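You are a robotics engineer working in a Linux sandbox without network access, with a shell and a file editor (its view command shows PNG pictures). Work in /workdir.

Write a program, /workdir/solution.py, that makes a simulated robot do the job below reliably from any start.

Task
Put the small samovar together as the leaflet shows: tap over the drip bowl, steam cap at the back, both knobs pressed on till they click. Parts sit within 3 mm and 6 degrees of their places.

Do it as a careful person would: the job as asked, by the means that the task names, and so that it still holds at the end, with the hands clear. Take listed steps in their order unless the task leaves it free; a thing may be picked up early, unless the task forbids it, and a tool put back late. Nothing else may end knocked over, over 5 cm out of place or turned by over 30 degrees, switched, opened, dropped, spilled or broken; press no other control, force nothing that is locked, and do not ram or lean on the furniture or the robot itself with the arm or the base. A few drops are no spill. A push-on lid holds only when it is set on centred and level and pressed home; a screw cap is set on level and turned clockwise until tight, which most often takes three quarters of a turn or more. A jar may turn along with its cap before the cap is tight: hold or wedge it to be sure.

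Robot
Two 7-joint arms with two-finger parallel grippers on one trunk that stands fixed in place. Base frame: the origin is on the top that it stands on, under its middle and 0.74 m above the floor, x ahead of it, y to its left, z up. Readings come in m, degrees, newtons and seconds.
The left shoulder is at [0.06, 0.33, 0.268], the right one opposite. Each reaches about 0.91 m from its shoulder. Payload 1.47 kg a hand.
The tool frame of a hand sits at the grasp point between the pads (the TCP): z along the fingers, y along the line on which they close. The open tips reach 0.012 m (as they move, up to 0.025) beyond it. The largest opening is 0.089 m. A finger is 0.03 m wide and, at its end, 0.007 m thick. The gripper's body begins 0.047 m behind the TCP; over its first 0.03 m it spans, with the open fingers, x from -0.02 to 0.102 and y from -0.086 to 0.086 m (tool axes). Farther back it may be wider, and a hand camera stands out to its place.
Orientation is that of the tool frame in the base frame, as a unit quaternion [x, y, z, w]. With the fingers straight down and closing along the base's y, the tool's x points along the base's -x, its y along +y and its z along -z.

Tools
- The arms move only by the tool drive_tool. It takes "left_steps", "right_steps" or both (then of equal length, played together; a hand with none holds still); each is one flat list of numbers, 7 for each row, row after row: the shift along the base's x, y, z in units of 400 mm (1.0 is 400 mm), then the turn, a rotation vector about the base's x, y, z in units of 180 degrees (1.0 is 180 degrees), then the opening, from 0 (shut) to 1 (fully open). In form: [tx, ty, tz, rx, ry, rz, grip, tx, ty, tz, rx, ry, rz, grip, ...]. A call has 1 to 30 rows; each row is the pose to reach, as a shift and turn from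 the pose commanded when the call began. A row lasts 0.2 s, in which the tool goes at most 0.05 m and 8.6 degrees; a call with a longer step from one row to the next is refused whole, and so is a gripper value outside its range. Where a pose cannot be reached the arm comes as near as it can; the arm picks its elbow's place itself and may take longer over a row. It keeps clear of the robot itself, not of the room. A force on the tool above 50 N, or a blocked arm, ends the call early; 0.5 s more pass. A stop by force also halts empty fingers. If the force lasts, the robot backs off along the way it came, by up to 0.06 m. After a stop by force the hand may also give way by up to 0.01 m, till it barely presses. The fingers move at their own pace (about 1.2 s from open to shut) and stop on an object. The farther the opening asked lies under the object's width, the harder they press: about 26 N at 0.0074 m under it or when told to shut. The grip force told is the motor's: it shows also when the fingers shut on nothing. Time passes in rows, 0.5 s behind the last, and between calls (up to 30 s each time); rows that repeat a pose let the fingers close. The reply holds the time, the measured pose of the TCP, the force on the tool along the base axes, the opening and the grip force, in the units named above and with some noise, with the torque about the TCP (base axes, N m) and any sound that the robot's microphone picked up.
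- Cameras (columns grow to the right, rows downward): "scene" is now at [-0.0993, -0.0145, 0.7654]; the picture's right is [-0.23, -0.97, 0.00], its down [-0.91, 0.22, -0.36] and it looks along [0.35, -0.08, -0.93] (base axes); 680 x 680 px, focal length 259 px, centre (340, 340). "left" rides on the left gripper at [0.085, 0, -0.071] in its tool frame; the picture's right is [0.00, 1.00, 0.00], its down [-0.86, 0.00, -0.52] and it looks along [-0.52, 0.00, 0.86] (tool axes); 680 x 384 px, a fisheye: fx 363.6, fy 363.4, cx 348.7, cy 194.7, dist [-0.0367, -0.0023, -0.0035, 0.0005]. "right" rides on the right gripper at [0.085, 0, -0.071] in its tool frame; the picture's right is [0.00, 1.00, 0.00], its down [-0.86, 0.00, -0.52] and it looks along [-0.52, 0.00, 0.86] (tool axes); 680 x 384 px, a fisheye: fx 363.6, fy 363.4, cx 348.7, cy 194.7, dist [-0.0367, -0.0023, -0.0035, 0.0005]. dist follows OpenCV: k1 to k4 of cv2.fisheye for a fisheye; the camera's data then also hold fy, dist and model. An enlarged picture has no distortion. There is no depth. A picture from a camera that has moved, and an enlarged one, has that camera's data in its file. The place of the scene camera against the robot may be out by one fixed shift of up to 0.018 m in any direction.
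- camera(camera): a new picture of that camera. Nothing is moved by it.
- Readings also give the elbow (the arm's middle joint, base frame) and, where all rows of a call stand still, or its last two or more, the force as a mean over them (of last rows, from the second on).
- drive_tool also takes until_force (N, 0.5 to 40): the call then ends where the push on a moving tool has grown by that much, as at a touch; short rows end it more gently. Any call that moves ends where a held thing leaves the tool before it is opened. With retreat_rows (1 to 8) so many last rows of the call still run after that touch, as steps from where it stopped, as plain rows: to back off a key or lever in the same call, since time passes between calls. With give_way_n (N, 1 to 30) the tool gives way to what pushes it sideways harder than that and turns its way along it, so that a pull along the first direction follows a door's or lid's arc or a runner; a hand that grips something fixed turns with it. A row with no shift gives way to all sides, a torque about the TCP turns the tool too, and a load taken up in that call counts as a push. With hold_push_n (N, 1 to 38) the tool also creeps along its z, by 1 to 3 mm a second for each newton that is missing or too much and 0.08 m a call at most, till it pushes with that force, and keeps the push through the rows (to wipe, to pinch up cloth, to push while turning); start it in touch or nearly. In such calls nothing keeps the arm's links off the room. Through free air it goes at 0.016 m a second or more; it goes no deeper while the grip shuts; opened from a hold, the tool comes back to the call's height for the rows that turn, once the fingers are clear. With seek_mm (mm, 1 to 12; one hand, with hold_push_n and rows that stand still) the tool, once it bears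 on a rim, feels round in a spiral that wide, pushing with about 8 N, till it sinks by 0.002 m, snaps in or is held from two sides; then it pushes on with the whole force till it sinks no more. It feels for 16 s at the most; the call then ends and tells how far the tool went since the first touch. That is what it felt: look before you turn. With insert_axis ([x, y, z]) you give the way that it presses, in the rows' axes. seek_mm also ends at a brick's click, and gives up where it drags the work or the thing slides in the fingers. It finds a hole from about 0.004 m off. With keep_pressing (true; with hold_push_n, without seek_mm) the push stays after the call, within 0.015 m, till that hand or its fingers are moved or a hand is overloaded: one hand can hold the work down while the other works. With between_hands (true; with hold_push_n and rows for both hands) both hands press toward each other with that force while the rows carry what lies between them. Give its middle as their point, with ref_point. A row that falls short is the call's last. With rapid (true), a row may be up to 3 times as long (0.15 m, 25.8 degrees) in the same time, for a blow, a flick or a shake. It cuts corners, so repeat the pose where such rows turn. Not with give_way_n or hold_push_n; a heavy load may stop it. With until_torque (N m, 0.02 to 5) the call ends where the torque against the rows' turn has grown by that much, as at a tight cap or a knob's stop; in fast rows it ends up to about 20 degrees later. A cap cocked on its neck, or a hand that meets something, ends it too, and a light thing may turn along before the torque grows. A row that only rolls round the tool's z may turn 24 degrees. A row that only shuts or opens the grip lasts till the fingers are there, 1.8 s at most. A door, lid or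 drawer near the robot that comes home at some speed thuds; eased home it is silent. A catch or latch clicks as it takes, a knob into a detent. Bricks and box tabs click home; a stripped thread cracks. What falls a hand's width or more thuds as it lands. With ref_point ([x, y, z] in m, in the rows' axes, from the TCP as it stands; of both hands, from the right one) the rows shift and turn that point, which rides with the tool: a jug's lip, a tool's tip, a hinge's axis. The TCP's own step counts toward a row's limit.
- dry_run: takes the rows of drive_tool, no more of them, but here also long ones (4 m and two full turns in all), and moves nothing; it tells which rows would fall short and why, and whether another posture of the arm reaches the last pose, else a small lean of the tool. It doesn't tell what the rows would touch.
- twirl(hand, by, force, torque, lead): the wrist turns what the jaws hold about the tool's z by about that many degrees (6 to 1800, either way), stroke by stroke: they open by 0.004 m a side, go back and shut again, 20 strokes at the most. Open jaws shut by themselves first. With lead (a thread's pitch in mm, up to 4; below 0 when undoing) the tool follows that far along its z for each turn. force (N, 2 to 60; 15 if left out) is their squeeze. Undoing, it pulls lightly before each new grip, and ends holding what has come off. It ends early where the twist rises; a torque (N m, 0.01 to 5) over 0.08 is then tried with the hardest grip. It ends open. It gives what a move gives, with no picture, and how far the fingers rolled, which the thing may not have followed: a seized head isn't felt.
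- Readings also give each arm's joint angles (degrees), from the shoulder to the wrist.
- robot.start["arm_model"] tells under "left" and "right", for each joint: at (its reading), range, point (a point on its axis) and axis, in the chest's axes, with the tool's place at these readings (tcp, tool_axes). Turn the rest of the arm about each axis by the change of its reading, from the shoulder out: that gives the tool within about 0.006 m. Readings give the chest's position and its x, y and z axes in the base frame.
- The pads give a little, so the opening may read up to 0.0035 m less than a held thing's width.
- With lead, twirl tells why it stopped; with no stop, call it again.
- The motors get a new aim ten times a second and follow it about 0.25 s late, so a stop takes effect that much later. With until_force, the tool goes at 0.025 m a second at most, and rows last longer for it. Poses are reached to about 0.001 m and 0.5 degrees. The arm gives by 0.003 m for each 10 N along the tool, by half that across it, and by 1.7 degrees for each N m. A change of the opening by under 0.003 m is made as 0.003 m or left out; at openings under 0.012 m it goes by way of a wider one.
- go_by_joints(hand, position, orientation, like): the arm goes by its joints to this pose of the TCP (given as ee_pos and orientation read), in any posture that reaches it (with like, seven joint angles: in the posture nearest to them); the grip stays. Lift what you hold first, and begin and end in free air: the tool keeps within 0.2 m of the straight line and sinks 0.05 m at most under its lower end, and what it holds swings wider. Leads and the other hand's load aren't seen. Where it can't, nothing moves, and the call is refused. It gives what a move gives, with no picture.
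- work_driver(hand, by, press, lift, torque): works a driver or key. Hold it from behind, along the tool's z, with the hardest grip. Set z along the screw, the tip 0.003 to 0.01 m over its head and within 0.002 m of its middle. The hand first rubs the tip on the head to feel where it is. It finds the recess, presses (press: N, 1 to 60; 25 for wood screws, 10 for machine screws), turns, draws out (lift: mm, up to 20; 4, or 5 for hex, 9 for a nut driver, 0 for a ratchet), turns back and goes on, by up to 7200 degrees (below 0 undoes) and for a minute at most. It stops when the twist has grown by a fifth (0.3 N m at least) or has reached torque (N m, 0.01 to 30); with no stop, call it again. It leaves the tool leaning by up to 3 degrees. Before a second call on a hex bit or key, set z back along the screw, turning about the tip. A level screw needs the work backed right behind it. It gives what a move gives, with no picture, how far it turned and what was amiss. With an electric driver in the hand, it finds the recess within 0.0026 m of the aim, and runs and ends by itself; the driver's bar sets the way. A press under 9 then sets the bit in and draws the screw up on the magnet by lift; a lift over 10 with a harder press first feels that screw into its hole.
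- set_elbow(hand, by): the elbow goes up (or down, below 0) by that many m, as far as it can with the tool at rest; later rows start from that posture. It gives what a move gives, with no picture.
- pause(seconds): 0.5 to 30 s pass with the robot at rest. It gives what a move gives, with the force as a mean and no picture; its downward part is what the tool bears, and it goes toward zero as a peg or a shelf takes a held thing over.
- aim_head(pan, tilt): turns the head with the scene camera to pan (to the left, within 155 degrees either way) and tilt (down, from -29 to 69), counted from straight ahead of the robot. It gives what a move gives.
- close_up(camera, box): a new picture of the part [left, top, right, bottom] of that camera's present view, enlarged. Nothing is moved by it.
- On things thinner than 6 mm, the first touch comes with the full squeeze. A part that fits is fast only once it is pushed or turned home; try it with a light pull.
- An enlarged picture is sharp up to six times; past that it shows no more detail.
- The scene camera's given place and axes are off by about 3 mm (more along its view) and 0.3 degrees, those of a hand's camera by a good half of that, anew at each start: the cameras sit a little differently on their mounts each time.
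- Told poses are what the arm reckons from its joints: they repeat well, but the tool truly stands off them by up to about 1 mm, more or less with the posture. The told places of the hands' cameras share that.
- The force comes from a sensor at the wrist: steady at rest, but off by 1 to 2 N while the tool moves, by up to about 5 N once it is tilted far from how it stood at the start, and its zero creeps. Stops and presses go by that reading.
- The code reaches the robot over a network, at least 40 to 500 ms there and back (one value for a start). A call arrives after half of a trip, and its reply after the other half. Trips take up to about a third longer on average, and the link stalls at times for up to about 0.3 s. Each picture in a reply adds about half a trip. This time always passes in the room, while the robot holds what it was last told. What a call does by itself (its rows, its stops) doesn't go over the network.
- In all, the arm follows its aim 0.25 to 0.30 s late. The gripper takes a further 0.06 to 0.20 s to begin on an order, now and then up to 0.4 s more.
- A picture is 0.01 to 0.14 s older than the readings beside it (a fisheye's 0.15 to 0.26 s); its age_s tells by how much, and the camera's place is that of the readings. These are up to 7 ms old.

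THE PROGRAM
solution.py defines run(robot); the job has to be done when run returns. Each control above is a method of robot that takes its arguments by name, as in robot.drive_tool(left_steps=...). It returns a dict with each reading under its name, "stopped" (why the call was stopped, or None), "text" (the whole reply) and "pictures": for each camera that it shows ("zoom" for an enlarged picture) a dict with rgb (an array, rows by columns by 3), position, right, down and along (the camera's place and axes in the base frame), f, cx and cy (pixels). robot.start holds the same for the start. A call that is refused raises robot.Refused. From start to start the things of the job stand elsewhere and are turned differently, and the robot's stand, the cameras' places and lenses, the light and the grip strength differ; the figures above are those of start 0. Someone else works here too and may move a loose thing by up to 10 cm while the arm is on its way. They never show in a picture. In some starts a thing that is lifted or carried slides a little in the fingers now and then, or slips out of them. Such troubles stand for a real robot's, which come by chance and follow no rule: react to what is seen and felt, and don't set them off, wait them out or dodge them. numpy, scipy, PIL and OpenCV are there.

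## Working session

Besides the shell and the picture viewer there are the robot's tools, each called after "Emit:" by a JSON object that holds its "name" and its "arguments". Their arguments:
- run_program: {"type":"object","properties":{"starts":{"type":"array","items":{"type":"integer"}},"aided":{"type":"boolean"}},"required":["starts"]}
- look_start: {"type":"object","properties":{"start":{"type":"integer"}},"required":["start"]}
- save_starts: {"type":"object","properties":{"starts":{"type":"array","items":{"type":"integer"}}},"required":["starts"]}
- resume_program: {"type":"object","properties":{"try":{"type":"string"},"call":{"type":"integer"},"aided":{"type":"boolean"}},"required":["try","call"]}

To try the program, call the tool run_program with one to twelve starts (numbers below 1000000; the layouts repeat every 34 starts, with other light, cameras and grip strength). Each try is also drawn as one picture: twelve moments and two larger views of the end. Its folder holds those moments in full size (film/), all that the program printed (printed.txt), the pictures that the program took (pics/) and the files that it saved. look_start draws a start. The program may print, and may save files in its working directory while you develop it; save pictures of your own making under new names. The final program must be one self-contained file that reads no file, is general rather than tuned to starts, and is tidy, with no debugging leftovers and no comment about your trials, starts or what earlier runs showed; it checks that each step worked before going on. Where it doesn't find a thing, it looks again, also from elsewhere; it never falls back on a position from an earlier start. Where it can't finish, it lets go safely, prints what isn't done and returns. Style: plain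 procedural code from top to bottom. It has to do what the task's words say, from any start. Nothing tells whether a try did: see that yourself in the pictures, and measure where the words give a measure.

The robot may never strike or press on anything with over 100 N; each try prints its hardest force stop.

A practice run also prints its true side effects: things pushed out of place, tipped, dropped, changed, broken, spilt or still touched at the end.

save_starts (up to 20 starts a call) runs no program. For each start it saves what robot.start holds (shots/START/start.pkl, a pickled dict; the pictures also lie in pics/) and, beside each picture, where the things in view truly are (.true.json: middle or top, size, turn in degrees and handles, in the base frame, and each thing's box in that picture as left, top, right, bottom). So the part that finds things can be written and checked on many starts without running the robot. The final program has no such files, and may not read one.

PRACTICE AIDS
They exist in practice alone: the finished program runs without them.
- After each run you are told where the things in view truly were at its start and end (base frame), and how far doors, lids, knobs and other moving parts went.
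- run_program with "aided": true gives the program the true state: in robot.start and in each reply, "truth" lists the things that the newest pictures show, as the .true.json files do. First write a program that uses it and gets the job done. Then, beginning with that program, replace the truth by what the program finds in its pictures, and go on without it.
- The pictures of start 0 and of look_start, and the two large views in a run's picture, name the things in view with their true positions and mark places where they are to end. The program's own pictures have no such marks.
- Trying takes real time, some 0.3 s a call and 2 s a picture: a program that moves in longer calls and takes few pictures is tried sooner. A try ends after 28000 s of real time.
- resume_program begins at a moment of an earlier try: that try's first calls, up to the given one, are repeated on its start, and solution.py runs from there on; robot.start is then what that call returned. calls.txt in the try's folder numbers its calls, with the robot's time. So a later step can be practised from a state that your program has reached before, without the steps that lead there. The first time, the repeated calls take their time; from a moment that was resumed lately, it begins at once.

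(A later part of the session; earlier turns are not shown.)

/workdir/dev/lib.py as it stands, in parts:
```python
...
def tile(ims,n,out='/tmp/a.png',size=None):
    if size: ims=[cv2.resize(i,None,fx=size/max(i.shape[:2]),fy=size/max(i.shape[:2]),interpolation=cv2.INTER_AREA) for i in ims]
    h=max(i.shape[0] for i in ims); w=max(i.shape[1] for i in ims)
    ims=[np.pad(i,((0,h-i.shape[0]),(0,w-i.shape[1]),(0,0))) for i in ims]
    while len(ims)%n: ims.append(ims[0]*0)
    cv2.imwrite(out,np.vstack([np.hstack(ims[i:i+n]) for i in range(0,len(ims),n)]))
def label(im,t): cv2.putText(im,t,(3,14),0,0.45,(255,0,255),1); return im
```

```bash
cd /workdir && cat src/a_geom.py src/b_shapes.py src/c_parts.py src/d_fit.py
```

```text
"""Puts the small samovar together as its leaflet shows.

Every part has a measured shape model. The models are fitted to the pictures of the hand
cameras, grasps and arm paths are planned against them, and each part is set in by touch.
Lengths are in metres and angles in degrees unless a name says otherwise. A pose is a 4 x 4
matrix. A part's own z is its axis, with z = 0 at its underside; the tap points along its -y.
"""
import numpy as np
import cv2
from scipy.spatial import ConvexHull, cKDTree
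from scipy.spatial.transform import Rotation

MM = 0.001
UP = np.array([0.0, 0.0, 1.0])
HANDS = ('left', 'right')
RNG = np.random.default_rng(1)


# ---------------------------------------------------------------- geometry

def unit(v):
    v = np.asarray(v, float)
    return v / (np.linalg.norm(v, axis=-1, keepdims=True) + 1e-12)


def norm(v):
    return np.linalg.norm(v, axis=-1)


def rot(vector):
    """Rotation matrices of rotation vectors in radians."""
    return Rotation.from_rotvec(np.asarray(vector, float)).as_matrix()


def rotvec(matrix):
    return Rotation.from_matrix(matrix).as_rotvec()


def about(axis, degrees):
    return rot(np.radians(np.asarray(degrees, float))[..., None] * np.asarray(axis, float))


def pose(place=(0, 0, 0), turn=np.eye(3)):
    place, turn = np.asarray(place, float), np.asarray(turn, float)
    out = np.zeros(np.broadcast_shapes(place.shape[:-1], turn.shape[:-2]) + (4, 4))
    out[..., :3, :3], out[..., :3, 3], out[..., 3, 3] = turn, place, 1
    return out


def inv(p):
    return np.linalg.inv(p)


def carry(p, points):
    """Points (n, 3) taken into the frame or frames p."""
    return np.asarray(points, float) @ np.swapaxes(p[..., :3, :3], -1, -2) + p[..., None, :3, 3]


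def spot(p, point):
    return p[..., :3, :3] @ np.asarray(point, float) + p[..., :3, 3]


def shifted(p, by):
    return pose(p[..., :3, 3] + by, p[..., :3, :3])


def angle(a, b):
    return np.degrees(np.arccos(np.clip(np.sum(unit(a) * unit(b), -1), -1, 1)))


def turn_between(a, b):
    return np.degrees(norm(rotvec(a[..., :3, :3] @ np.swapaxes(b[..., :3, :3], -1, -2))))


def swing(a, b):
    """The smallest rotation that takes direction a to direction b."""
    a, b = unit(a), unit(b)
    return rot(unit(np.cross(a, b + [1e-7, 2e-7, 0])) * np.radians(angle(a, b))[..., None])


def heading(p):
    return np.degrees(np.arctan2(p[1, 0] - p[0, 1], p[0, 0] + p[1, 1]))


def wrap(degrees, period=360):
    return (degrees + period / 2) % period - period / 2


def sphere_points(count):
    i = np.arange(count) + 0.5
    z, a = 1 - 2 * i / count, i * np.pi * (3 - 5 ** 0.5)
    return np.stack([np.sqrt(1 - z * z) * np.cos(a), np.sqrt(1 - z * z) * np.sin(a), z], 1)


def grid(*ranges):
    return np.stack(np.meshgrid(*ranges, indexing='ij'), -1).reshape(-1, len(ranges))
# ---------------------------------------------------------------- shapes (given in mm)

BRASS, COPPER, BLACK, OTHER = range(4)


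def lathe(stuff, profile, at=(0, 0, 0), axis=UP):
    """A turned piece; its (radius, height) outline runs out along the bottom and then up."""
    return dict(stuff=stuff, profile=np.array(profile, float) * MM,
                frame=pose(np.array(at) * MM, swing(UP, axis)))


def rod(stuff, a, b, radius):
    d = np.subtract(b, a)
    return lathe(stuff, [(0, 0), (radius, 0), (radius, norm(d)), (0, norm(d))], a, d)


def block(stuff, corners):
    """A convex piece."""
    return dict(stuff=stuff, corners=np.array(corners, float) * MM)


def box(stuff, xs, ys, zs):
    return block(stuff, grid(xs, ys, zs))


def disc_points(radius, y, heights):
    return [(radius * np.cos(a), y + radius * np.sin(a), z) for z in heights
            for a in np.linspace(0, 2 * np.pi, 36, endpoint=False)]


def lathe_edges(piece, step):
    """Rows of point, tangent and the two face normals along a turned piece's rims."""
    profile, frame = piece['profile'], piece['frame']
    side = unit(np.diff(profile, axis=0))[:, ::-1] * [1, -1]
    closed = np.allclose(profile[0], profile[-1])
    rows = []
    for i in range(0 if closed else 1, len(profile) - 1):
        r, z = profile[i]
        a = np.linspace(0, 2 * np.pi, max(16, int(2 * np.pi * r / step)), endpoint=False)
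        out = np.stack([np.cos(a), np.sin(a), 0 * a], 1)
        normals = [out * n[0] + UP * n[1] for n in (side[i - 1], side[i])]
        rows.append(np.stack([out * r + UP * z, np.cross(UP, out)] + normals, 1))
    rows = np.concatenate(rows) @ frame[:3, :3].T
    rows[:, 0] += frame[:3, 3]
    return rows


def block_edges(hull, step):
    rows = []
    for i, near in enumerate(hull.neighbors):
        for j in near[near > i]:
            normals = hull.equations[[i, j], :3]
            if angle(*normals) > 1:
                a, b = hull.points[np.intersect1d(hull.simplices[i], hull.simplices[j])]
                count = max(1, round(norm(b - a) / step))
                rows += [[a + (b - a) * (k + 0.5) / count, unit(b - a), *normals]
                         for k in range(count)]
    return np.array(rows)


def piece_skin(piece, step):
    """Points that cover a piece's surface about one step apart."""
    points = []
    if 'profile' in piece:
        for p, q in zip(piece['profile'], piece['profile'][1:]):
            for r, z in np.linspace(p, q, int(norm(q - p) / step) + 2):
                a = np.linspace(0, 2 * np.pi, int(2 * np.pi * r / step) + 2)[1:]
                points.append(np.stack([r * np.cos(a), r * np.sin(a), z + 0 * a], 1))
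        return carry(piece['frame'], np.concatenate(points))
    for a, b, c in piece['corners'][ConvexHull(piece['corners']).simplices]:
        w = grid(*[np.linspace(0, 1, int(norm(d) / step * 1.5) + 2) for d in (b - a, c - a)])
        points.append(a + w[w.sum(1) < 1.001] @ [b - a, c - a])
    return np.concatenate(points)


def make_shape(pieces, step=1.0, skin_step=2.5):
    """Everything that fitting and planning need of a thing made of pieces."""
    cones, blocks, edges = [], [], []
    for piece in pieces:
        if 'profile' in piece:
            frame = piece['frame']
            for (r0, z0), (r1, z1) in zip(piece['profile'], piece['profile'][1:]):
                rise = z1 - z0 if abs(z1 - z0) > 2e-5 else 2e-5
                cones.append([*spot(frame, [0, 0, z0]), *frame[:3, 2], r0, r1 - r0, rise,
                              piece['stuff']])
            edges.append(lathe_edges(piece, step * MM))
        else:
            hull = ConvexHull(piece['corners'])
            blocks.append((np.unique(hull.equations.round(7), axis=0), piece['stuff']))
            edges.append(block_edges(hull, step * MM))
    skin = np.concatenate([piece_skin(piece, skin_step * MM) for piece in pieces])
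    skin = skin[np.unique(np.round(skin / (0.6 * skin_step * MM)), axis=0, return_index=True)[1]]
    middle = np.array([0, 0, (skin[:, 2].min() + skin[:, 2].max()) / 2])
    return dict(pieces=pieces, cones=np.array(cones).reshape(-1, 10), blocks=blocks,
                edges=np.concatenate(edges), step=step * MM, skin=skin, middle=middle,
                hull=skin[ConvexHull(skin).vertices], radius=norm(skin - middle).max())


def cast(shape, start, way):
    """How far rays go till they meet a shape (inf if never), and what stuff they meet."""
    start, way = np.broadcast_arrays(start, way)
    far, stuff = np.full(len(start), np.inf), np.full(len(start), OTHER)
    cones = shape['cones']
    if len(cones):
        base, axis, (r0, flare, rise) = cones[:, :3], cones[:, 3:6], cones[:, 6:9].T
        z, dz = start @ axis.T - np.sum(base * axis, 1), way @ axis.T
        pp = np.sum(start ** 2, 1)[:, None] - 2 * start @ base.T + np.sum(base ** 2, 1)
        pw = np.sum(start * way, 1)[:, None] - way @ base.T
        r, dr = r0 + flare / rise * z, flare / rise * dz
        a, b, c = 1 - dz * dz - dr * dr + 1e-12, pw - z * dz - r * dr, pp - z * z - r * r
        root = b * b - a * c
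        for sign in (-1, 1):
            t = (sign * np.sqrt(np.abs(root)) - b) / a
            share = (z + t * dz) / rise
            t = np.where((root > 0) & (t > 0) & (share >= 0) & (share <= 1), t, np.inf)
            stuff = np.where(t.min(1) < far, cones[t.argmin(1), 9].astype(int), stuff)
            far = np.minimum(far, t.min(1))
    for planes, kind in shape['blocks']:
        slope = way @ planes[:, :3].T + 1e-12
        t = -(start @ planes[:, :3].T + planes[:, 3]) / slope
        enter = np.maximum(np.where(slope < 0, t, -np.inf).max(1), 0)
        hit = (enter < np.where(slope > 0, t, np.inf).min(1)) & (enter < far)
        far, stuff = np.where(hit, enter, far), np.where(hit, kind, stuff)
    return far, stuff


def outline(shape, eye):
    """Points and tangents of the edges of a shape that show from the eye, in its own frame."""
    point, tangent, n1, n2 = shape['edges'].transpose(1, 0, 2)
    face1, face2 = (np.sum(n * (eye - point), 1) > 0 for n in (n1, n2))
    keep = (face1 != face2) | (face1 & (np.sum(n1 * n2, 1) < 0.75))
    rows = [np.stack([point, tangent, unit(n1 + n2)], 1)[keep]]
    for *frame, r0, flare, rise, _ in shape['cones']:
        base, axis = np.array(frame[:3]), np.array(frame[3:])
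        height = (eye - base) @ axis
        out = eye - base - height * axis
        cos = (r0 + flare / rise * height) / (norm(out) + 1e-9)
        if abs(cos) < 1 and rise > 0.3 * shape['step']:
            count = max(1, round(np.hypot(flare, rise) / shape['step']))
            share = (np.arange(count)[:, None] + 0.5) / count
            for sign in (-1, 1):
                way = unit(out) * cos + sign * np.cross(axis, unit(out)) * np.sqrt(1 - cos * cos)
                line = way * flare + axis * rise
                rows.append(np.stack(np.broadcast_arrays(
                    base + way * r0 + share * line, unit(line), unit(way * rise - axis * flare)), 1))
    point, tangent, normal = np.concatenate(rows).transpose(1, 0, 2)
    free = np.isinf(cast(shape, point + 0.15 * MM * normal, unit(eye - point))[0])
    return point[free], tangent[free], normal[free]
TAP, BOWL_AT, STUD = 81.0, 95.0, 44.0
PIECES = {
    'foot': [
        block(BRASS, disc_points(71.5, 0, (2, 6)) + disc_points(35, -BOWL_AT, (2, 6))),
        lathe(BRASS, [(50, 6), (50, 10), (31, 22), (31, 56), (33.5, 56), (33.5, 60), (27.8, 60),
                      (27, 59), (27, 28), (0, 28)]),
        lathe(BRASS, [(22, 6), (22, 10), (19, 10), (19, 6)], (0, -BOWL_AT, 0))],
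    'grate': [
        lathe(BLACK, [(0, 0), (25, 0), (25, 4), (3.8, 4), (3.8, 20), (7.5, 22), (7.5, 33),
                      (6.5, 34), (0, 34)])],
    'bowl': [
        lathe(COPPER, [(0, 0), (17, 0), (17.3, 6), (25.2, 16.5), (27.2, 30), (25.8, 30),
                       (23.8, 17), (15, 5), (0, 5)])],
    'tank': [
        lathe(BRASS, [(17, 0), (24.5, 0), (26, 1.5), (26, 11), (36, 11), (53, 31), (59.5, 65),
                      (57.5, 89), (55.5, 112), (57, 113), (57, 116), (52, 116)]),
        lathe(OTHER, [(52, 116), (52, 60), (46, 35), (20, 35)]),
        lathe(COPPER, [(20, 35), (20, 160), (17.5, 160), (17, 0)]),
        lathe(BRASS, [(0, 22), (4.5, 22), (8.5, 29), (10.5, 40), (10, 53), (5.8, 53), (5.8, 33),
                      (0, 33)], (0, -TAP, 0)),
        rod(BRASS, (0, -54, 38), (0, -71, 38), 4.5),
        rod(BRASS, (0, -91, 37), (0, -99, 34), 3.5),
        rod(BRASS, (0, -99, 34), (0, -99, 15), 3.5)]
    + [rod(OTHER, (s * 78.5, -14, 101), (s * 78.5, 14, 101), 5.8) for s in (-1, 1)]
    + [rod(BRASS, (s * a, y, p), (s * b, y, q), 2.4) for s in (-1, 1) for y in (-16, 16)
       for a, p, b, q in ((57, 85, 75, 87), (75, 87, 78.5, 99))],
    'plug': [
        lathe(BRASS, [(0, 0), (4, 0), (5, 1), (5, 20), (8, 20), (8, 23), (4, 26), (0, 26)]),
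        block(BRASS, [(s * x, y, z) for s in (-1, 1) for y in (-2.5, 2.5)
                      for x, z in ((3.5, 25), (13.5, 36), (11, 48), (0, 54))])],
    'cover': [
        lathe(BRASS, [(21.5, 0), (49, 0), (51, 1.5), (51, 6), (57, 6), (57, 9), (54, 11), (30, 12),
                      (27, 15), (27, 29), (21.5, 29), (21.5, 0)]),
        lathe(COPPER, [(4.8, 11), (4.8, 21), (3.8, 22), (0, 22)], (0, STUD, 0))]
    + [lathe(BRASS, [(3, 11), (3, 21), (2, 22), (0, 22)], (s * STUD, 0, 0)) for s in (-1, 1)],
    'cap': [
        lathe(COPPER, [(0, 12), (5.5, 12), (5.5, 1), (6.3, 0), (9, 0), (9, 16.4), (3, 20.2),
                       (3.6, 22.8), (2.5, 24), (0, 24)])],
    'knob': [
        lathe(BLACK, [(0, 11), (3.2, 11), (3.2, 0.8), (4, 0), (7, 0), (7.8, 10.2), (9.3, 12),
                      (9.5, 22), (6, 24.6), (0, 25.2)])],
    'crown': [
        lathe(BRASS, [(22, 0), (26, 0), (25, 14), (25.6, 29), (29.5, 40), (27, 40), (23, 29),
                      (23, 14), (21, 14), (21, 1), (22, 0)])],
    'damper': [
        lathe(COPPER, [(0, 0), (15, 0), (16, 1), (16, 8), (20, 8), (20, 10), (4, 15.5), (4, 24.5)]),
        lathe(BLACK, [(4, 24.5), (7, 24.5), (9, 27), (9, 38.5), (7, 40), (0, 40.3)])],
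}
EDGE_STEP = {'foot': 3.0, 'tank': 3.0, 'cover': 2.0, 'bowl': 1.5, 'crown': 1.5, 'grate': 1.2}
SHAPES = {kind: make_shape(pieces, EDGE_STEP.get(kind, 0.8)) for kind, pieces in PIECES.items()}
# ---------------------------------------------------------------- pictures and edge fitting

def make_view(picture, mount=np.eye(4), hides=()):
    """A picture with its camera's pose, mended by the mount's error, and what blocks its sight."""
    axes = Rotation.from_matrix(np.array([picture[k] for k in ('right', 'down', 'along')]).T)
    view = dict(picture, camera=pose(picture['position'], axes.as_matrix()) @ mount)
    view['image'] = cv2.GaussianBlur(np.log(picture['rgb'].astype(np.float32) + 16), (0, 0), 0.9)
    view['hides'] = list(hides)
    return view


def project(view, points):
    p = (np.asarray(points, float) - view['camera'][:3, 3]) @ view['camera'][:3, :3]
    if view.get('model') == 'fisheye':
        r = np.hypot(p[..., 0], p[..., 1]) + 1e-12
        t = np.minimum(np.arctan2(r, p[..., 2]), 1.5)
        scale = t * np.polyval([*view['dist'][::-1], 1], t * t) / r
    else:
        scale = 1 / np.maximum(p[..., 2], 1e-3)
    focal = np.array([view['f'], view.get('fy', view['f'])])
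    return p[..., :2] * scale[..., None] * focal + [view['cx'] - 0.5, view['cy'] - 0.5]


def rays(view, pixels):
    focal = np.array([view['f'], view.get('fy', view['f'])])
    p = (np.asarray(pixels, float) - [view['cx'] - 0.5, view['cy'] - 0.5]) / focal
    r = t = norm(p)[..., None] + 1e-12
    if view.get('model') == 'fisheye':
        for _ in range(6):
            t = r / np.polyval([*view['dist'][::-1], 1], t * t)
    else:
        t = np.arctan(r)
    return np.concatenate([p / r * np.sin(t), np.cos(t)], -1) @ view['camera'][:3, :3].T


def inside(view, pixels, margin=2):
    size = np.array(view['rgb'].shape[1::-1])
    return np.all((pixels >= margin) & (pixels <= size - 1 - margin), -1)


def sample(image, pixels):
    pixels = np.asarray(pixels, np.float32)
    return cv2.remap(image, pixels[..., 0], pixels[..., 1], cv2.INTER_LINEAR,
                     borderMode=cv2.BORDER_REPLICATE)


def hidden(points, eye, things):
    """Which points lie behind one of the things, given as (shape, pose), seen from the eye."""
    out = np.zeros(len(points), bool)
    for shape, p in things:
        local, local_eye = carry(inv(p), points), spot(inv(p), eye)
        way = unit(local - local_eye)
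        near = np.flatnonzero(norm(np.cross(shape['middle'] - local_eye, way)) < shape['radius'])
        if len(near):
            out[near] |= cast(shape, local_eye, way[near])[0] < norm(local[near] - local_eye) - MM
    return out


def edge_matches(view, things, pivot, reach, hides):
    """For the edges of things: how they move with a change of pose, and the picture's edges near."""
    eye, rows = view['camera'][:3, 3], []
    for k, (shape, p) in enumerate(things):
        point, tangent, _ = outline(shape, spot(inv(p), eye))
        point, tangent = carry(p, point), tangent @ p[:3, :3].T
        blocked = hidden(point, eye, view['hides'] + list(hides) + things[:k] + things[k + 1:])
        rows.append(np.stack([point, tangent], 1)[~blocked])
    point, tangent = np.concatenate(rows).transpose(1, 0, 2)
    pixel = project(view, point)
    keep = inside(view, pixel) & (norm(np.cross(tangent, unit(point - eye))) > 0.25)
    if keep.sum() < 8:
        return None
    point, tangent, pixel = point[keep], tangent[keep], pixel[keep]
    slope = np.stack([project(view, point + d * 1e-5) - pixel for d in np.eye(3)], 2) / 1e-5
    along = unit(np.einsum('nij,nj->ni', slope, tangent))
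    across = along[:, ::-1] * [1, -1]
    gain = np.einsum('ni,nij->nj', across, slope)
    per_metre = np.median(norm(gain))
    half = int(max(5, reach * per_metre + 2))
    line = pixel[:, None] + np.arange(-half, half + 1)[:, None] * across[:, None]
    strip = sum(sample(view['image'], line + d * along[:, None]) for d in (-2, 0, 2)) / 3
    change = norm(strip[:, 2:] - strip[:, :-2])
    left, mid, right = change[:, :-2], change[:, 1:-1], change[:, 2:]
    peak = np.where((mid > left) & (mid >= right), mid, 0) * inside(view, line[:, 2:-2], 1)
    where = np.arange(2 - half, half - 1) + np.clip(
        0.5 * (right - left) / (np.abs(2 * mid - left - right) + 1e-9), -0.5, 0.5)
    weight = peak ** 3 / (peak ** 3 + 0.07 ** 3) * (0.7 + 0.3 * np.minimum(peak / 0.4, 1))
    way = gain / per_metre
    return dict(move=np.hstack([way, np.cross(point - pivot, way)]), offset=where / per_metre,
                weight=weight, blur=max(0.8 / per_metre, 0.12 * MM), point=point, pixel=pixel)


def fit(things, views, reach, spread, hides=(), pivot=None, rounds=3):
    """Moves things, given as (shape, pose), as one body till their edges lie on the pictures'.

    reach is how far an edge may be off. spread (6) is how far the body may be off along and
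    about the base's axes, or a 6 x 6 matrix of such ways. Returns the move and the share of
    the edges that were found.
    """
    shape, first = things[0]
    pivot = spot(first, shape['middle']) if pivot is None else pivot
    ways = np.diag(spread) if np.ndim(spread) == 1 else np.asarray(spread)
    ways = ways * [1, 1, 1, np.pi / 180, np.pi / 180, np.pi / 180]
    total, move, found = np.zeros(len(ways)), np.eye(4), 0.0
    for _ in range(rounds):
        now = [(s, move @ p) for s, p in things]
        matches = [edge_matches(v, now, spot(move, pivot), reach, hides) for v in views]
        matches = [m for m in matches if m]
        if not matches:
            return move, 0.0
        step = np.zeros(len(ways))
        for width in reach * np.geomspace(0.6, 0.12, 9):
            lhs, rhs, hits = np.eye(len(ways)), -total, []
            for m in matches:
                slope, sigma = m['move'] @ ways.T, max(width, m['blur'])
                miss = m['offset'] - (slope @ step)[:, None]
                w = m['weight'] * np.exp(-0.5 * (miss / sigma) ** 2)
                trust = 0.15 * w.sum(1) / (w.sum(1) + 0.25) / sigma ** 2
                aim = np.sum(w * m['offset'], 1) / (w.sum(1) + 1e-12)
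                lhs, rhs = lhs + slope.T * trust @ slope, rhs + slope.T @ (trust * aim)
                close = np.exp(-0.5 * (miss / (2 * m['blur'])) ** 2)
                hits.append(np.minimum((m['weight'] * close).max(1) / 0.7, 1))
            step = np.linalg.solve(lhs, rhs)
        total, found = total + step, np.concatenate(hits).mean()
        twist = total @ ways
        move = pose(pivot + twist[:3], rot(twist[3:])) @ pose(-pivot)
        reach = max(0.4 * reach, 0.6 * MM)
    return move, found
```

```bash
cd /workdir && cat src/f_arm.py src/g_move.py dev/lib.py dev/t1.py dev/x_views.py
```

```text
# ---------------------------------------------------------------- arm and hand models

OPEN = 0.0888
CAMERA = pose([0.085, 0, -0.071], about([0, 1, 0], -31.1) @ about(UP, 90))
POLE = np.array([[-0.03, 0, z, 0.06] for z in np.arange(0.03, 0.85, 0.05)])


def tip_reach(gap):
    """How far the finger tips stand beyond the TCP; they swing on 55 mm links."""
    return np.sqrt(0.055 ** 2 - (gap / 2 - 0.0089) ** 2) - 0.0295


def hand_balls(gap):
    """Balls (x, y, z, radius) that fill the hand, in the tool frame."""
    y, z = gap / 2 / MM, tip_reach(gap) / MM
    finger = [(x, y + 3.5, z - d, 3.7) for x in (-11.5, -6, 0, 6, 11.5)
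              for d in (3.6, 9, 15, 21, 28, 35)]
    finger += [(x, y + 8.7, z - d, 5.2) for x in (-3, 3) for d in (15, 22, 29, 36)]
    finger += [(x, y + 8 + k * (12 - y), z - 45 + k * (-10 - z), 8.5)
               for x in (-7, 7) for k in (0, 0.33, 0.66)]
    finger += [(0, y + 20, z - 56, 10), (0, y + 30, z - 64, 9), (0, 0.7 * y + 47, -40 - 0.6 * y, 10),
               (0, 0.4 * y + 44, -78, 10)]
    half = finger + [(x, w, -61, 16) for x in (-6, 13) for w in (0, 19, 37)]
    half += [(2, w, -86, 29) for w in (0, 26)] + [(0, 17, -118, 36), (0, 10, -145, 40),
                                                  (0, 46, -163, 12)]
    rest = [(0, 0, -178, 40), (91, 0, -81, 20), (45, 0, -114, 9), (58, 0, -106, 9), (70, 0, -98, 9)]
    return np.array(half + [(x, -w, h, r) for x, w, h, r in half if w] + rest) * MM


def read_arm(start, hand):
    model, axes = start['arm_model'][hand], np.array(start['chest axes']).T
    points = np.array(model['point'] + [model['tcp']]) @ axes.T + start['chest position']
    axis = unit(np.array(model['axis']) @ axes.T)
    cross = np.cross(np.eye(3), axis[:, None])
    return dict(at=np.array(model['at']), limits=np.array(model['range']).T, points=points,
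                axis=axis, cross=cross,
                tool=Rotation.from_matrix(axes @ np.array(model['tool_axes']).T).as_matrix())


def forward(hand, joints):
    """For rows of joint angles: the joints' places and axes and the tool's pose."""
    arm = STATE[hand]['arm']
    a = np.radians(joints - arm['at'])[..., None, None]
    turns = np.eye(3) + np.sin(a) * arm['cross'] + (1 - np.cos(a)) * (arm['cross'] @ arm['cross'])
    turn, places, axes = np.eye(3), [np.tile(arm['points'][0], (len(joints), 1))], []
    for j in range(7):
        turn = turn @ turns[:, j]
        axes.append(turn @ arm['axis'][j])
        places.append(places[-1] + turn @ (arm['points'][j + 1] - arm['points'][j]))
    return np.stack(places[:7], 1), np.stack(axes, 1), pose(places[7], turn @ arm['tool'])


def solve_joints(hand, joints, goal, rounds=25):
    """The least change of each row of joints that reaches goal, and whether it does."""
    low, high = STATE[hand]['arm']['limits'] + [[3], [-3]]
    for i in range(rounds + 1):
        places, axes, tool = forward(hand, joints)
        miss = np.hstack([goal[..., :3, 3] - tool[:, :3, 3],
                          0.2 * rotvec(goal[..., :3, :3] @ tool[:, :3, :3].transpose(0, 2, 1))])
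        if i == rounds or norm(miss).max() < 0.1 * MM:
            return joints, norm(miss) < 0.5 * MM
        slope = np.concatenate([np.cross(axes, tool[:, None, :3, 3] - places), 0.2 * axes], 2)
        for _ in range(2):
            gram = slope.transpose(0, 2, 1) @ slope + 5e-5 * np.eye(6)
            step = np.degrees(slope @ np.linalg.solve(gram, miss[..., None]))[..., 0]
            slope = slope * ~((joints <= low) & (step < 0) | (joints >= high) & (step > 0))[..., None]
        step *= np.minimum(1, 30 / (np.abs(step).max(1, keepdims=True) + 1e-9))
        joints = np.clip(joints + step, low, high)


def arm_balls(hand, joints):
    """Balls round the links (0 to 4 the upper arm, then forearm and wrist), and the tool's pose."""
    places, axes, tool = forward(hand, joints)
    shoulder, upper, elbow, wrist, flange = places[:, [1, 2, 3, 4, 6]].transpose(1, 0, 2)
    bend = wrist - axes[:, 4] * np.sum((wrist - elbow) * axes[:, 4], 1, keepdims=True) * 0.75
    back = flange - 0.1 * tool[:, :3, 2]
    balls = [(shoulder + k * (upper - shoulder), 0.065) for k in (0.25, 0.5, 0.75, 1)]
    balls += [(elbow, 0.075), ((elbow + bend) / 2, 0.065)]
    balls += [(bend + k * (wrist - bend), 0.055) for k in (0, 0.2, 0.4, 0.6, 0.8)]
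    balls += [(wrist, 0.062), ((wrist + back) / 2, 0.052), (back, 0.05), ((back + flange) / 2, 0.042)]
    return np.stack([np.c_[p, np.full(len(p), r)] for p, r in balls], 1), tool


def column_balls(hand):
    x, y, _ = STATE[hand]['arm']['points'][0]
    return np.array([[x, y, z, 0.052 if 0 < z < 0.18 else 0.066] for z in np.arange(0, 0.28, 0.03)])


def place_balls(tool, balls):
    middles = carry(tool, balls[:, :3])
    return np.concatenate([middles, np.broadcast_to(balls[:, 3:], middles.shape[:-1] + (1,))], -1)


def ball_gap(a, b):
    """The least gap between each row of balls a and the balls b."""
    gaps = norm(a[..., :, None, :3] - b[..., None, :, :3]) - a[..., :, None, 3] - b[..., None, :, 3]
    return gaps.min((-1, -2))


def room_gap(room, balls, far=0.04):
    """The least gap, up to far, between each row of balls and the table or the room's points."""
    gap = np.minimum(balls[..., 2] - balls[..., 3], far)
    for low, high in ((0, 0.012), (0.012, 1)):
        some = (balls[..., 3] >= low) & (balls[..., 3] < high)
        if some.any():
            bound = far + balls[some][:, 3].max()
            near = room.query(balls[some][:, :3], distance_upper_bound=bound)[0]
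            gap[some] = np.minimum(gap[some], near - balls[some][:, 3])
    return gap.min(-1)


def body_gap(hand, joints, room, load):
    """The arm's least gap to the room and to the robot, and the tool's pose; load is in the hand."""
    links, tool = arm_balls(hand, joints)
    grip = place_balls(tool, load[load[:, 3] > 0.0095])
    other = other_hand(hand)
    other_links, other_tool = arm_balls(other, joints_now(other)[None])
    other_grip = place_balls(other_tool[0], hand_balls(OPEN))
    others = np.vstack([other_links[0], other_grip[other_grip[:, 3] > 0.008], column_balls(other), POLE])
    front = np.concatenate([links[:, 9:], grip, place_balls(tool, load[load[:, 3] <= 0.0095][::6])], 1)
    gaps = [room_gap(room, links), ball_gap(np.concatenate([links[:, :9], front], 1), others) - 0.01,
            ball_gap(front, column_balls(hand)) + 0.004, ball_gap(front[:, 2:], links[:, :3]) + 0.012]
    return np.min(gaps, 0), tool


def other_hand(hand):
    return HANDS[hand == 'left']


def between(a, b, length=0.01, degrees=4):
    """Poses on the straight way from a to b, b included."""
    spin = rotvec(b[:3, :3] @ a[:3, :3].T)
    shift = b[:3, 3] - a[:3, 3]
    count = int(max(norm(shift) / length, np.degrees(norm(spin)) / degrees)) + 1
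    share = np.arange(1, count + 1)[:, None] / count
    return pose(a[:3, 3] + share * shift, rot(share * spin) @ a[:3, :3])


def posture_cost(hand, joints):
    low, high = STATE[hand]['arm']['limits']
    slack = np.minimum(joints - low, high - joints)
    return (np.sum(np.maximum(0, 1 - slack / 22) ** 2, 1) * 2
            + 3 * np.maximum(0, 1 - np.abs(joints[:, 5]) / 35) ** 2
            + np.abs(joints[:, [2, 4]]).sum(1) / 300 + 0.7 * (joints[:, 5] < 0)
            + 0.5 * np.maximum(0, 1 - joints[:, 3] / 35))


def find_posture(hand, stations, room, load, near=None):
    """Joints at the first of the stations from which the tool goes straight through the others.

    Returns the joints and their cost, or None.
    """
    near = joints_now(hand) if near is None else near
    low, high = STATE[hand]['arm']['limits']
    seeds = RNG.uniform(low, high, (70, 7)) * RNG.choice([0.4, 1], (70, 1))
    seeds[:, 3], seeds[:50, 5] = RNG.uniform(60, 170, 70), RNG.uniform(20, 120, 50)
    joints, good = solve_joints(hand, np.vstack([near, seeds]), stations[-1])
    joints, cost = joints[good], np.zeros(good.sum())
    way = [stations[-1]] + [p for a, b in zip(stations[::-1], stations[-2::-1])
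                            for p in between(a, b, 0.03, 12)]
    for goal in way:
        if not len(joints):
            return None
        moved, good = solve_joints(hand, joints, goal, 8)
        gap = body_gap(hand, moved, room, load)[0]
        good &= (gap > 0.008) & (np.abs(moved - joints).max(1) < 25)
        cost = np.maximum(cost, posture_cost(hand, moved) + 30 * np.maximum(0, 0.03 - gap))
        joints, cost = moved[good], cost[good]
    if not len(joints):
        return None
    best = np.argmin(cost + norm(joints - near) / 250)
    return joints[best], cost[best]


def find_path(hand, goal, room, load, lean=180):
    """A clear way through joint space to goal: two trees grown toward each other, then shortened."""
    start = joints_now(hand)
    low, high = STATE[hand]['arm']['limits'] + [[4], [-4]]
    ends = np.array([start, goal])
    end_gap, end_tool = body_gap(hand, ends, room, load)
    load_gap = room_gap(room, place_balls(end_tool, load))
    lean = max(lean, angle(end_tool[:, :3, 2], -UP).max() + 5)

    def clear_share(a, b):
        count = int(np.abs(b - a).max() / 2.5) + 2
        joints = np.linspace(a, b, count)
        gap, tool = body_gap(hand, joints, room, load)
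        away = norm(joints[:, None] - ends)
        good = gap > np.minimum(0.012, (end_gap - 0.002 + away * 2e-4).min(1))
        good &= room_gap(room, place_balls(tool, load)) > np.minimum(
            0.03, (load_gap - 0.003 + away * 6e-4).min(1))
        good &= angle(tool[:, :3, 2], -UP) < lean
        return 1.0 if good.all() else max(np.argmin(good) - 2, 0) / (count - 1)

    trees, path = [[[start]], [[goal]]], [start, goal] if clear_share(start, goal) == 1 else None
    for i in range(1200):
        if path:
            break
        grown, rest = trees[i % 2], trees[1 - i % 2]
        aim = grown[RNG.integers(len(grown))][-1]
        if RNG.random() < 0.4:
            higher = shifted(forward(hand, aim[None])[2][0], RNG.normal([0, 0, 0.1], 0.06))
            aim = solve_joints(hand, aim[None], higher, 6)[0][0]
        else:
            aim = np.clip(aim + RNG.random() * (rest[0][0] - aim) + RNG.normal(0, 30, 7), low, high)
        for tree in (grown, rest):
            branch = min(tree, key=lambda b: norm(b[-1] - aim))
            share = clear_share(branch[-1], aim)
            if share == 0:
                break
            aim = branch[-1] + share * (aim - branch[-1])
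            tree.append(branch + [aim])
            if tree is rest and share == 1:
                path = trees[0][-1] + trees[1][-1][-2::-1]
    for _ in range(40 if path and len(path) > 2 else 0):
        i, j = np.sort(RNG.choice(len(path) - 1, 2, replace=False))
        a, b = (path[k] + RNG.choice([0, 1, RNG.random()]) * (path[k + 1] - path[k]) for k in (i, j))
        shorter = path[:i + 1] + [a, b] + path[j + 1:]
        shorter = [q for q, r in zip(shorter, shorter[1:]) if norm(q - r) > 1e-6] + [goal]
        if len(shorter) <= max(len(path), 4) and clear_share(a, b) == 1:
            path = shorter
        if len(path) <= 2:
            break
    return path
# ---------------------------------------------------------------- moving the robot

STATE = {}


class Trouble(Exception):
    """A step went wrong in a way that calls for a fresh look and another go."""


def begin(robot):
    STATE.clear()
    STATE.update(robot=robot, reply=robot.start, things=[])
    for hand in HANDS:
        STATE[hand] = dict(arm=read_arm(robot.start, hand), grip=1.0, mount=np.eye(4), held=None)
        STATE[hand]['aim'] = tool_now(hand)


def reading(hand, name):
    return np.array(STATE['reply'][f'{hand}_{name}'])


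def joints_now(hand):
    return reading(hand, 'joint angles')


def tool_now(hand):
    return pose(reading(hand, 'ee_pos'), Rotation.from_quat(reading(hand, 'orientation')).as_matrix())


def drive(hand, poses, **options):
    """Takes the tool through poses, one a row. Returns why it stopped early, if it did."""
    me = STATE[hand]
    for first in range(0, len(poses), 30):
        rows, aim = np.array(poses[first:first + 30]), me['aim']
        steps = np.c_[(rows[:, :3, 3] - aim[:3, 3]) / 0.4,
                      rotvec(rows[:, :3, :3] @ aim[:3, :3].T) / np.pi, np.full(len(rows), me['grip'])]
        reply = STATE['robot'].drive_tool(**{hand + '_steps': steps.ravel().tolist()}, **options)
        STATE['reply'], me['aim'] = reply, rows[-1]
        why = reply['stopped'] or ('out of reach' if 'out of reach' in reply['text'] else None)
        if why or 'hold_push_n' in options:
            me['aim'] = tool_now(hand)
        if why:
            return why
    return None


def line(hand, goal, length=0.025, rest=0, **options):
    poses = between(STATE[hand]['aim'], goal, length, 7)
    return drive(hand, list(poses) + [goal] * rest, **options)


def set_gap(hand, gap):
    STATE[hand]['grip'] = float(np.clip(gap / OPEN, 0, 1))
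    drive(hand, [STATE[hand]['aim']] * 2)


def travel(hand, path):
    """Follows a way through joint space in stretches short enough to keep to it."""
    for a, b in zip(path, path[1:]):
        for joints in np.linspace(a, b, int(np.abs(b - a).max() / 45) + 2)[1:]:
            goal = forward(hand, joints[None])[2][0]
            try:
                STATE['reply'] = STATE['robot'].go_by_joints(
                    hand=hand, position=goal[:3, 3].tolist(), like=joints.tolist(),
                    orientation=Rotation.from_matrix(goal[:3, :3]).as_quat().tolist())
            except STATE['robot'].Refused as refusal:
                raise Trouble(f'the {hand} arm would not go on: {refusal}')
            STATE[hand]['aim'] = goal
            if STATE['reply']['stopped']:
                STATE[hand]['aim'] = tool_now(hand)
                raise Trouble(f"the {hand} arm was stopped: {STATE['reply']['stopped']}")


def camera_pose(place, target, turn):
    """The tool pose that puts the hand's camera at place, facing target, its top toward turn."""
    along = unit(np.subtract(target, place))
    right = unit(np.cross(along, turn))
    return pose(place, np.stack([right, np.cross(along, right), along], 1)) @ inv(CAMERA)
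import glob as _g,pickle,json,time,sys,os
for _f in sorted(_g.glob('/workdir/src/*.py')): exec(compile(open(_f).read(),_f,'exec'))
np.set_printoptions(precision=4,suppress=True,linewidth=200)
KIND={'samovar foot':'foot','samovar tank':'tank','drip bowl':'bowl','fire grate':'grate','tap plug':'plug','samovar cover':'cover','steam cap':'cap','samovar crown':'crown','flue damper':'damper','cover knob':'knob'}
def draw(view,things,im=None,colour=(0,255,0),gamma=0.7,scale=1):
    if im is None:
        im=(255*(view['rgb'][:,:,::-1]/255.)**gamma).astype(np.uint8); im=cv2.resize(im,None,fx=scale,fy=scale,interpolation=cv2.INTER_AREA if scale<1 else cv2.INTER_CUBIC)
    eye=view['camera'][:3,3]
    for k,(s,p) in enumerate(things):
        P=carry(p,outline(s,spot(inv(p),eye))[0]); P=P[~hidden(P,eye,view['hides']+things[:k]+things[k+1:])]
        for u in (project(view,P)+0.5)*scale-0.5:
            x,y=int(round(u[0])),int(round(u[1]))
            if 0<=x<im.shape[1] and 0<=y<im.shape[0]: im[y,x:x+2]=colour
    return im
def tile(ims,n,out='/tmp/a.png',size=None):
    if size: ims=[cv2.resize(i,None,fx=size/max(i.shape[:2]),fy=size/max(i.shape[:2]),interpolation=cv2.INTER_AREA) for i in ims]
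    h=max(i.shape[0] for i in ims); w=max(i.shape[1] for i in ims)
    ims=[np.pad(i,((0,h-i.shape[0]),(0,w-i.shape[1]),(0,0))) for i in ims]
    while len(ims)%n: ims.append(ims[0]*0)
    cv2.imwrite(out,np.vstack([np.hstack(ims[i:i+n]) for i in range(0,len(ims),n)]))
def label(im,t): cv2.putText(im,t,(3,14),0,0.45,(255,0,255),1); return im
from lib import *
def tp(t,kind):
    off={'tank':0.025,'foot':0.0295}.get(kind,0)
    R=about(UP,t['yaw']); return pose(np.array(t['centre'])+R@[0,off,-t['size'][2]/2],R)
SETS=[('005_start16','cover_knob_[012]','cover knob'),('005_start16','steam_cap_[012]','steam cap'),('005_start16','flue_damper_[012]','flue damper'),('005_start16','samovar_crown_[012]','samovar crown'),('005_start16','tap_plug_[012]','tap plug'),('005_start16','samovar_cover_[012]','samovar cover'),
 ('006_start16','fire_grate_[01]','fire grate'),('006_start16','samovar_foot_[01]','samovar foot'),('006_start16','samovar_tank_[012]','samovar tank')]
import glob
if __name__=='__main__':
  ims=[]
  for run,pat,name in SETS:
    for f in sorted(glob.glob(f'../runs/{run}/{pat}.pkl')):
        d=pickle.load(open(f,'rb')); v=make_view(d['pic']); kind=KIND[name]
        t=[t for t in d['truth'] if t['name']==name][0]; p=tp(t,kind)
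        t0=time.time(); m,q=fit([(SHAPES[kind],p)],[v],0.005,[0.003]*3+[1,1,1 if kind in('tank','foot','cover','plug') else 0],rounds=4)
        print(kind,((m@p)[:3,3]-p[:3,3])*1000,round(q,2),round(time.time()-t0,3))
        if kind in('foot','tank','cover','plug'): ims.append(draw(v,[(SHAPES[kind],m@p)],scale=0.65))
  tile([ims[i] for i in (2,3,5,6,7,8,9,10)],4)
import pickle,time
KIND={'samovar foot':'foot','samovar tank':'tank','drip bowl':'bowl','fire grate':'grate','tap plug':'plug','samovar cover':'cover','steam cap':'cap','samovar crown':'crown','flue damper':'damper','cover knob':'knob'}
def run(robot):
    begin(robot); T=robot.start['truth']; pts=[]
    for t in T:
        c,s=np.array(t['centre']),np.array(t['size'])
        g=grid(*[np.linspace(-1,1,int(k/0.01)+2) for k in s])*s/2
        if 'leaflet' in t['name']: g=g[g[:,2]+s[2]/2<(g[:,1]+s[1]/2)*2+0.02]
        if 'board' not in t['name']: pts.append(g@about(UP,t['yaw']).T+c)
    room=cKDTree(np.vstack(pts)); load=hand_balls(OPEN); out=[]
    def go(h,goal):
        if room_gap(room,place_balls(goal,load))<0.025: return False
        f=find_posture(h,[goal],room,load)
        if f is None or f[1]>1.6: return False
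        t0=time.process_time(); path=find_path(h,f[0],room,load)
        if path is None: print('no path'); return False
        c0=STATE['reply']['clock']
        try: travel(h,path)
        except Trouble as e: print(e); return False
        print(h,len(path),round(time.process_time()-t0,2),f[0].round(),np.abs(joints_now(h)-f[0]).max().round(1),round(STATE['reply']['clock']-c0,1),((tool_now(h)[:3,3]-goal[:3,3])*1000).round(1))
        drive(h,[STATE[h]['aim']]*2)
        return True
    def snap(h,c,rad,tag,box=None):
        cam=tool_now(h)@CAMERA; v=dict(robot.start['pictures'][h],camera=cam)
        if box is None:
            u=project(v,c); s=max(363*rad/norm(cam[:3,3]-c),40)
            box=[int(max(0,u[0]-s)),int(max(0,u[1]-s)),int(min(680,u[0]+s)),int(min(384,u[1]+s))]
        r=robot.close_up(camera=h,box=box)
        out.append(dict(pic=r['pictures']['zoom'],truth=r['truth'],tool=tool_now(h),hand=h,tag=tag,width=float(reading(h,'width')),target=c))
    for h,y in(('left',0.45),('right',-0.5)): go(h,pose([0.3,y,0.4],about(UP,0)@about([1,0,0],180)))
    for h in HANDS:
        for t in T:
            kind=KIND.get(t['name'])
            if not kind or (h=='left')!=(kind in('foot','tank','grate','bowl')): continue
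            c=np.array(t['centre']); rad=norm(np.array(t['size']))*0.5*(1 if kind in('foot','tank') else 1.1)
            n=0
            for k in range(40):
                az=RNG.uniform(0,360); el=RNG.uniform(28,85); d=max(rad*2.4,RNG.uniform(0.13,0.22))
                w=about(UP,az)@[np.cos(np.radians(el)),0,np.sin(np.radians(el))]
                top=about(UP,az+RNG.choice([0,180])+RNG.normal(0,30))@[1,0,0]
                g=camera_pose(c+d*w,c+0.02*top,top)
                if angle(g[:3,2],-UP)<45 and go(h,g):
                    snap(h,c,rad,kind); n+=1
                    if n==7: break
        go(h,pose([0.33,0.1 if h=='left' else -0.45,0.3],about(UP,-30)@about([1,0,0],180)))
        for gap in (0.0888,0.06,0.04,0.02):
            set_gap(h,gap); drive(h,[STATE[h]['aim']]*3); hw=int(gap/2/0.11*363+75)
            snap(h,None,0,'fingers',[348-hw,200,348+hw,384])
        set_gap(h,OPEN); go(h,pose([0.3,0.45 if h=='left' else -0.5,0.4],about([1,0,0],180)))
    pickle.dump(out,open('views.pkl','wb'))
```

View /workdir/start0/pics/000_scene.png

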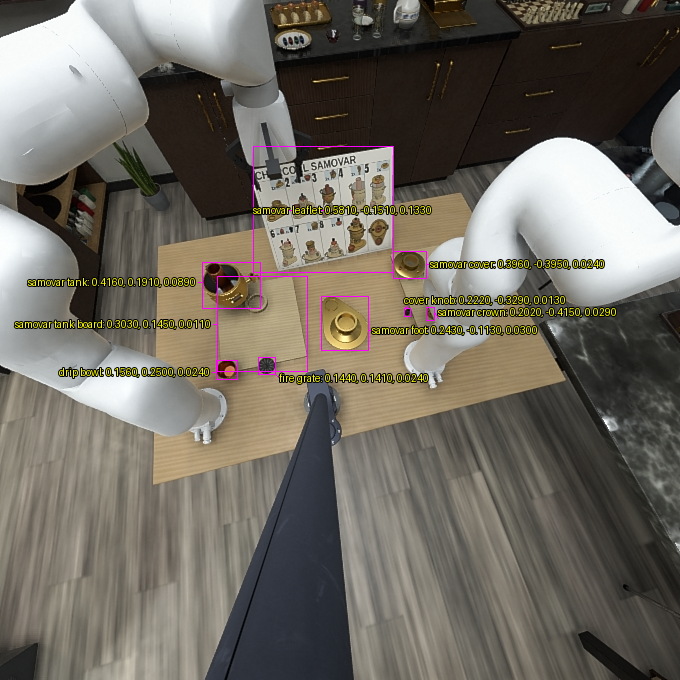

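```bash
cd /workdir && ls pics runs runs/009_start11 | head -80; cd dev; cat > t2.py <<'E'
from lib import *
from t1 import tp
D=pickle.load(open('../runs/009_start11/views.pkl','rb'))
print(len(D),[d['tag'] for d in D])
print({k:(v if k!='rgb' else v.shape) for k,v in D[0]['pic'].items()})
print(D[0]['truth'])
ims=[label((255*(d['pic']['rgb'][:,:,::-1]/255.)**0.75).astype(np.uint8),f"{i} {d['tag']}") for i,d in enumerate(D)]
tile(ims[:40],8,size=240)
tile(ims[40:],8,'/tmp/b.png',size=240)
E
python3 t2.py
```

```text
pics:

runs:
002_start1
003_start0
004_start0
005_start16
006_start16
007_start11
007_start16
008_start11
008_start15
009_start11
009_start5

runs/009_start11:
calls.txt
film
film.png
pics
printed.txt
solution.py
views.pkl
85 ['foot', 'foot', 'foot', 'foot', 'foot', 'foot', 'foot', 'tank', 'tank', 'tank', 'tank', 'tank', 'tank', 'tank', 'bowl', 'bowl', 'bowl', 'bowl', 'bowl', 'bowl', 'bowl', 'grate', 'grate', 'grate', 'grate', 'grate', 'grate', 'grate', 'fingers', 'fingers', 'fingers', 'fingers', 'plug', 'plug', 'plug', 'plug', 'plug', 'plug', 'plug', 'cover', 'cover', 'cover', 'cover', 'cover', 'cover', 'cover', 'cap', 'cap', 'cap', 'cap', 'cap', 'cap', 'cap', 'crown', 'crown', 'crown', 'crown', 'crown', 'crown', 'crown', 'damper', 'damper', 'damper', 'damper', 'damper', 'damper', 'damper', 'knob', 'knob', 'knob', 'knob', 'knob', 'knob', 'knob', 'knob', 'knob', 'knob', 'knob', 'knob', 'knob', 'knob', 'fingers', 'fingers', 'fingers', 'fingers']
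{'position': array([0.2638, 0.0785, 0.3328]), 'right': array([-0.9529, -0.2992, -0.0499]), 'down': array([-0.3015,  0.9522,  0.0487]), 'along': array([ 0.0329,  0.0614, -0.9975]), 'f': 691.2, 'cx': 341.7, 'cy': 280.4, 'age_s': 0.236, 'rgb': (680, 680, 3)}
[{'name': 'samovar foot', 'centre': [0.268, 0.117, 0.03], 'size': [0.143, 0.202, 0.06], 'yaw': -66.0, 'tilt': 0, 'foot_top_z': [0.0, 0.06]}, {'name': 'samovar tank', 'centre': [0.445, 0.51, 0.089], 'size': [0.164, 0.164, 0.16], 'yaw': -117.0, 'tilt': 0, 'foot_top_z': [0.009, 0.169]}, {'name': 'drip bowl', 'centre': [0.258, 0.482, 0.024], 'size': [0.056, 0.053, 0.03], 'yaw': 169.0, 'tilt': 0, 'foot_top_z': [0.009, 0.039]}, {'name': 'fire grate', 'centre': [0.224, 0.326, 0.026], 'size': [0.05, 0.05, 0.034], 'yaw': 142.0, 'tilt': 0, 'foot_top_z': [0.009, 0.043]}, {'name': 'tap plug', 'centre': [0.486, -0.33, 0.027], 'size': [0.027, 0.016, 0.054], 'yaw': 60.0, 'tilt': 0, 'foot_top_z': [0.0, 0.054]}, {'name': 'samovar cover', 'centre': [0.421, -0.172, 0.024], 'size': [0.114, 0.114, 0.029], 'yaw': 13.0, 'tilt': 0, 'foot_top_z': [0.009, 0.038]}, {'name': 'steam cap', 'centre': [0.221, -0.376, 0.009], 'size': [0.018, 0.018, 0.024], 'yaw': 178.0, 'tilt': 90, 'foot_top_z': [-0.003, 0.021]}, {'name': 'samovar crown', 'centre': [0.216, -0.136, 0.029], 'size': [0.059, 0.059, 0.04], 'yaw': 6.0, 'tilt': 0, 'foot_top_z': [0.009, 0.049]}, {'name': 'flue damper', 'centre': [0.374, -0.322, 0.029], 'size': [0.04, 0.04, 0.04], 'yaw': -165.0, 'tilt': 0, 'foot_top_z': [0.009, 0.049]}, {'name': 'cover knob', 'centre': [0.31, -0.167, 0.019], 'size': [0.019, 0.019, 0.025], 'yaw': 120.0, 'tilt': 93, 'foot_top_z': [0.008, 0.029]}, {'name': 'cover knob', 'centre': [0.255, -0.268, 0.019], 'size': [0.019, 0.019, 0.025], 'yaw': -153.0, 'tilt': 93, 'foot_top_z':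 [0.008, 0.029]}, {'name': 'samovar leaflet', 'centre': [0.608, 0.045, 0.133], 'size': [0.42, 0.193, 0.265], 'yaw': -90.0, 'tilt': 0, 'foot_top_z': [0.0, 0.265]}, {'name': 'samovar tank board', 'centre': [0.352, 0.436, 0.011], 'size': [0.26, 0.3, 0.022], 'yaw': -88.0, 'tilt': 0, 'foot_top_z': [0.0, 0.022]}, {'name': 'samovar parts board', 'centre': [0.33, -0.235, 0.015], 'size': [0.26, 0.3, 0.03], 'yaw': -93.0, 'tilt': 0, 'foot_top_z': [0.0, 0.03]}]
```

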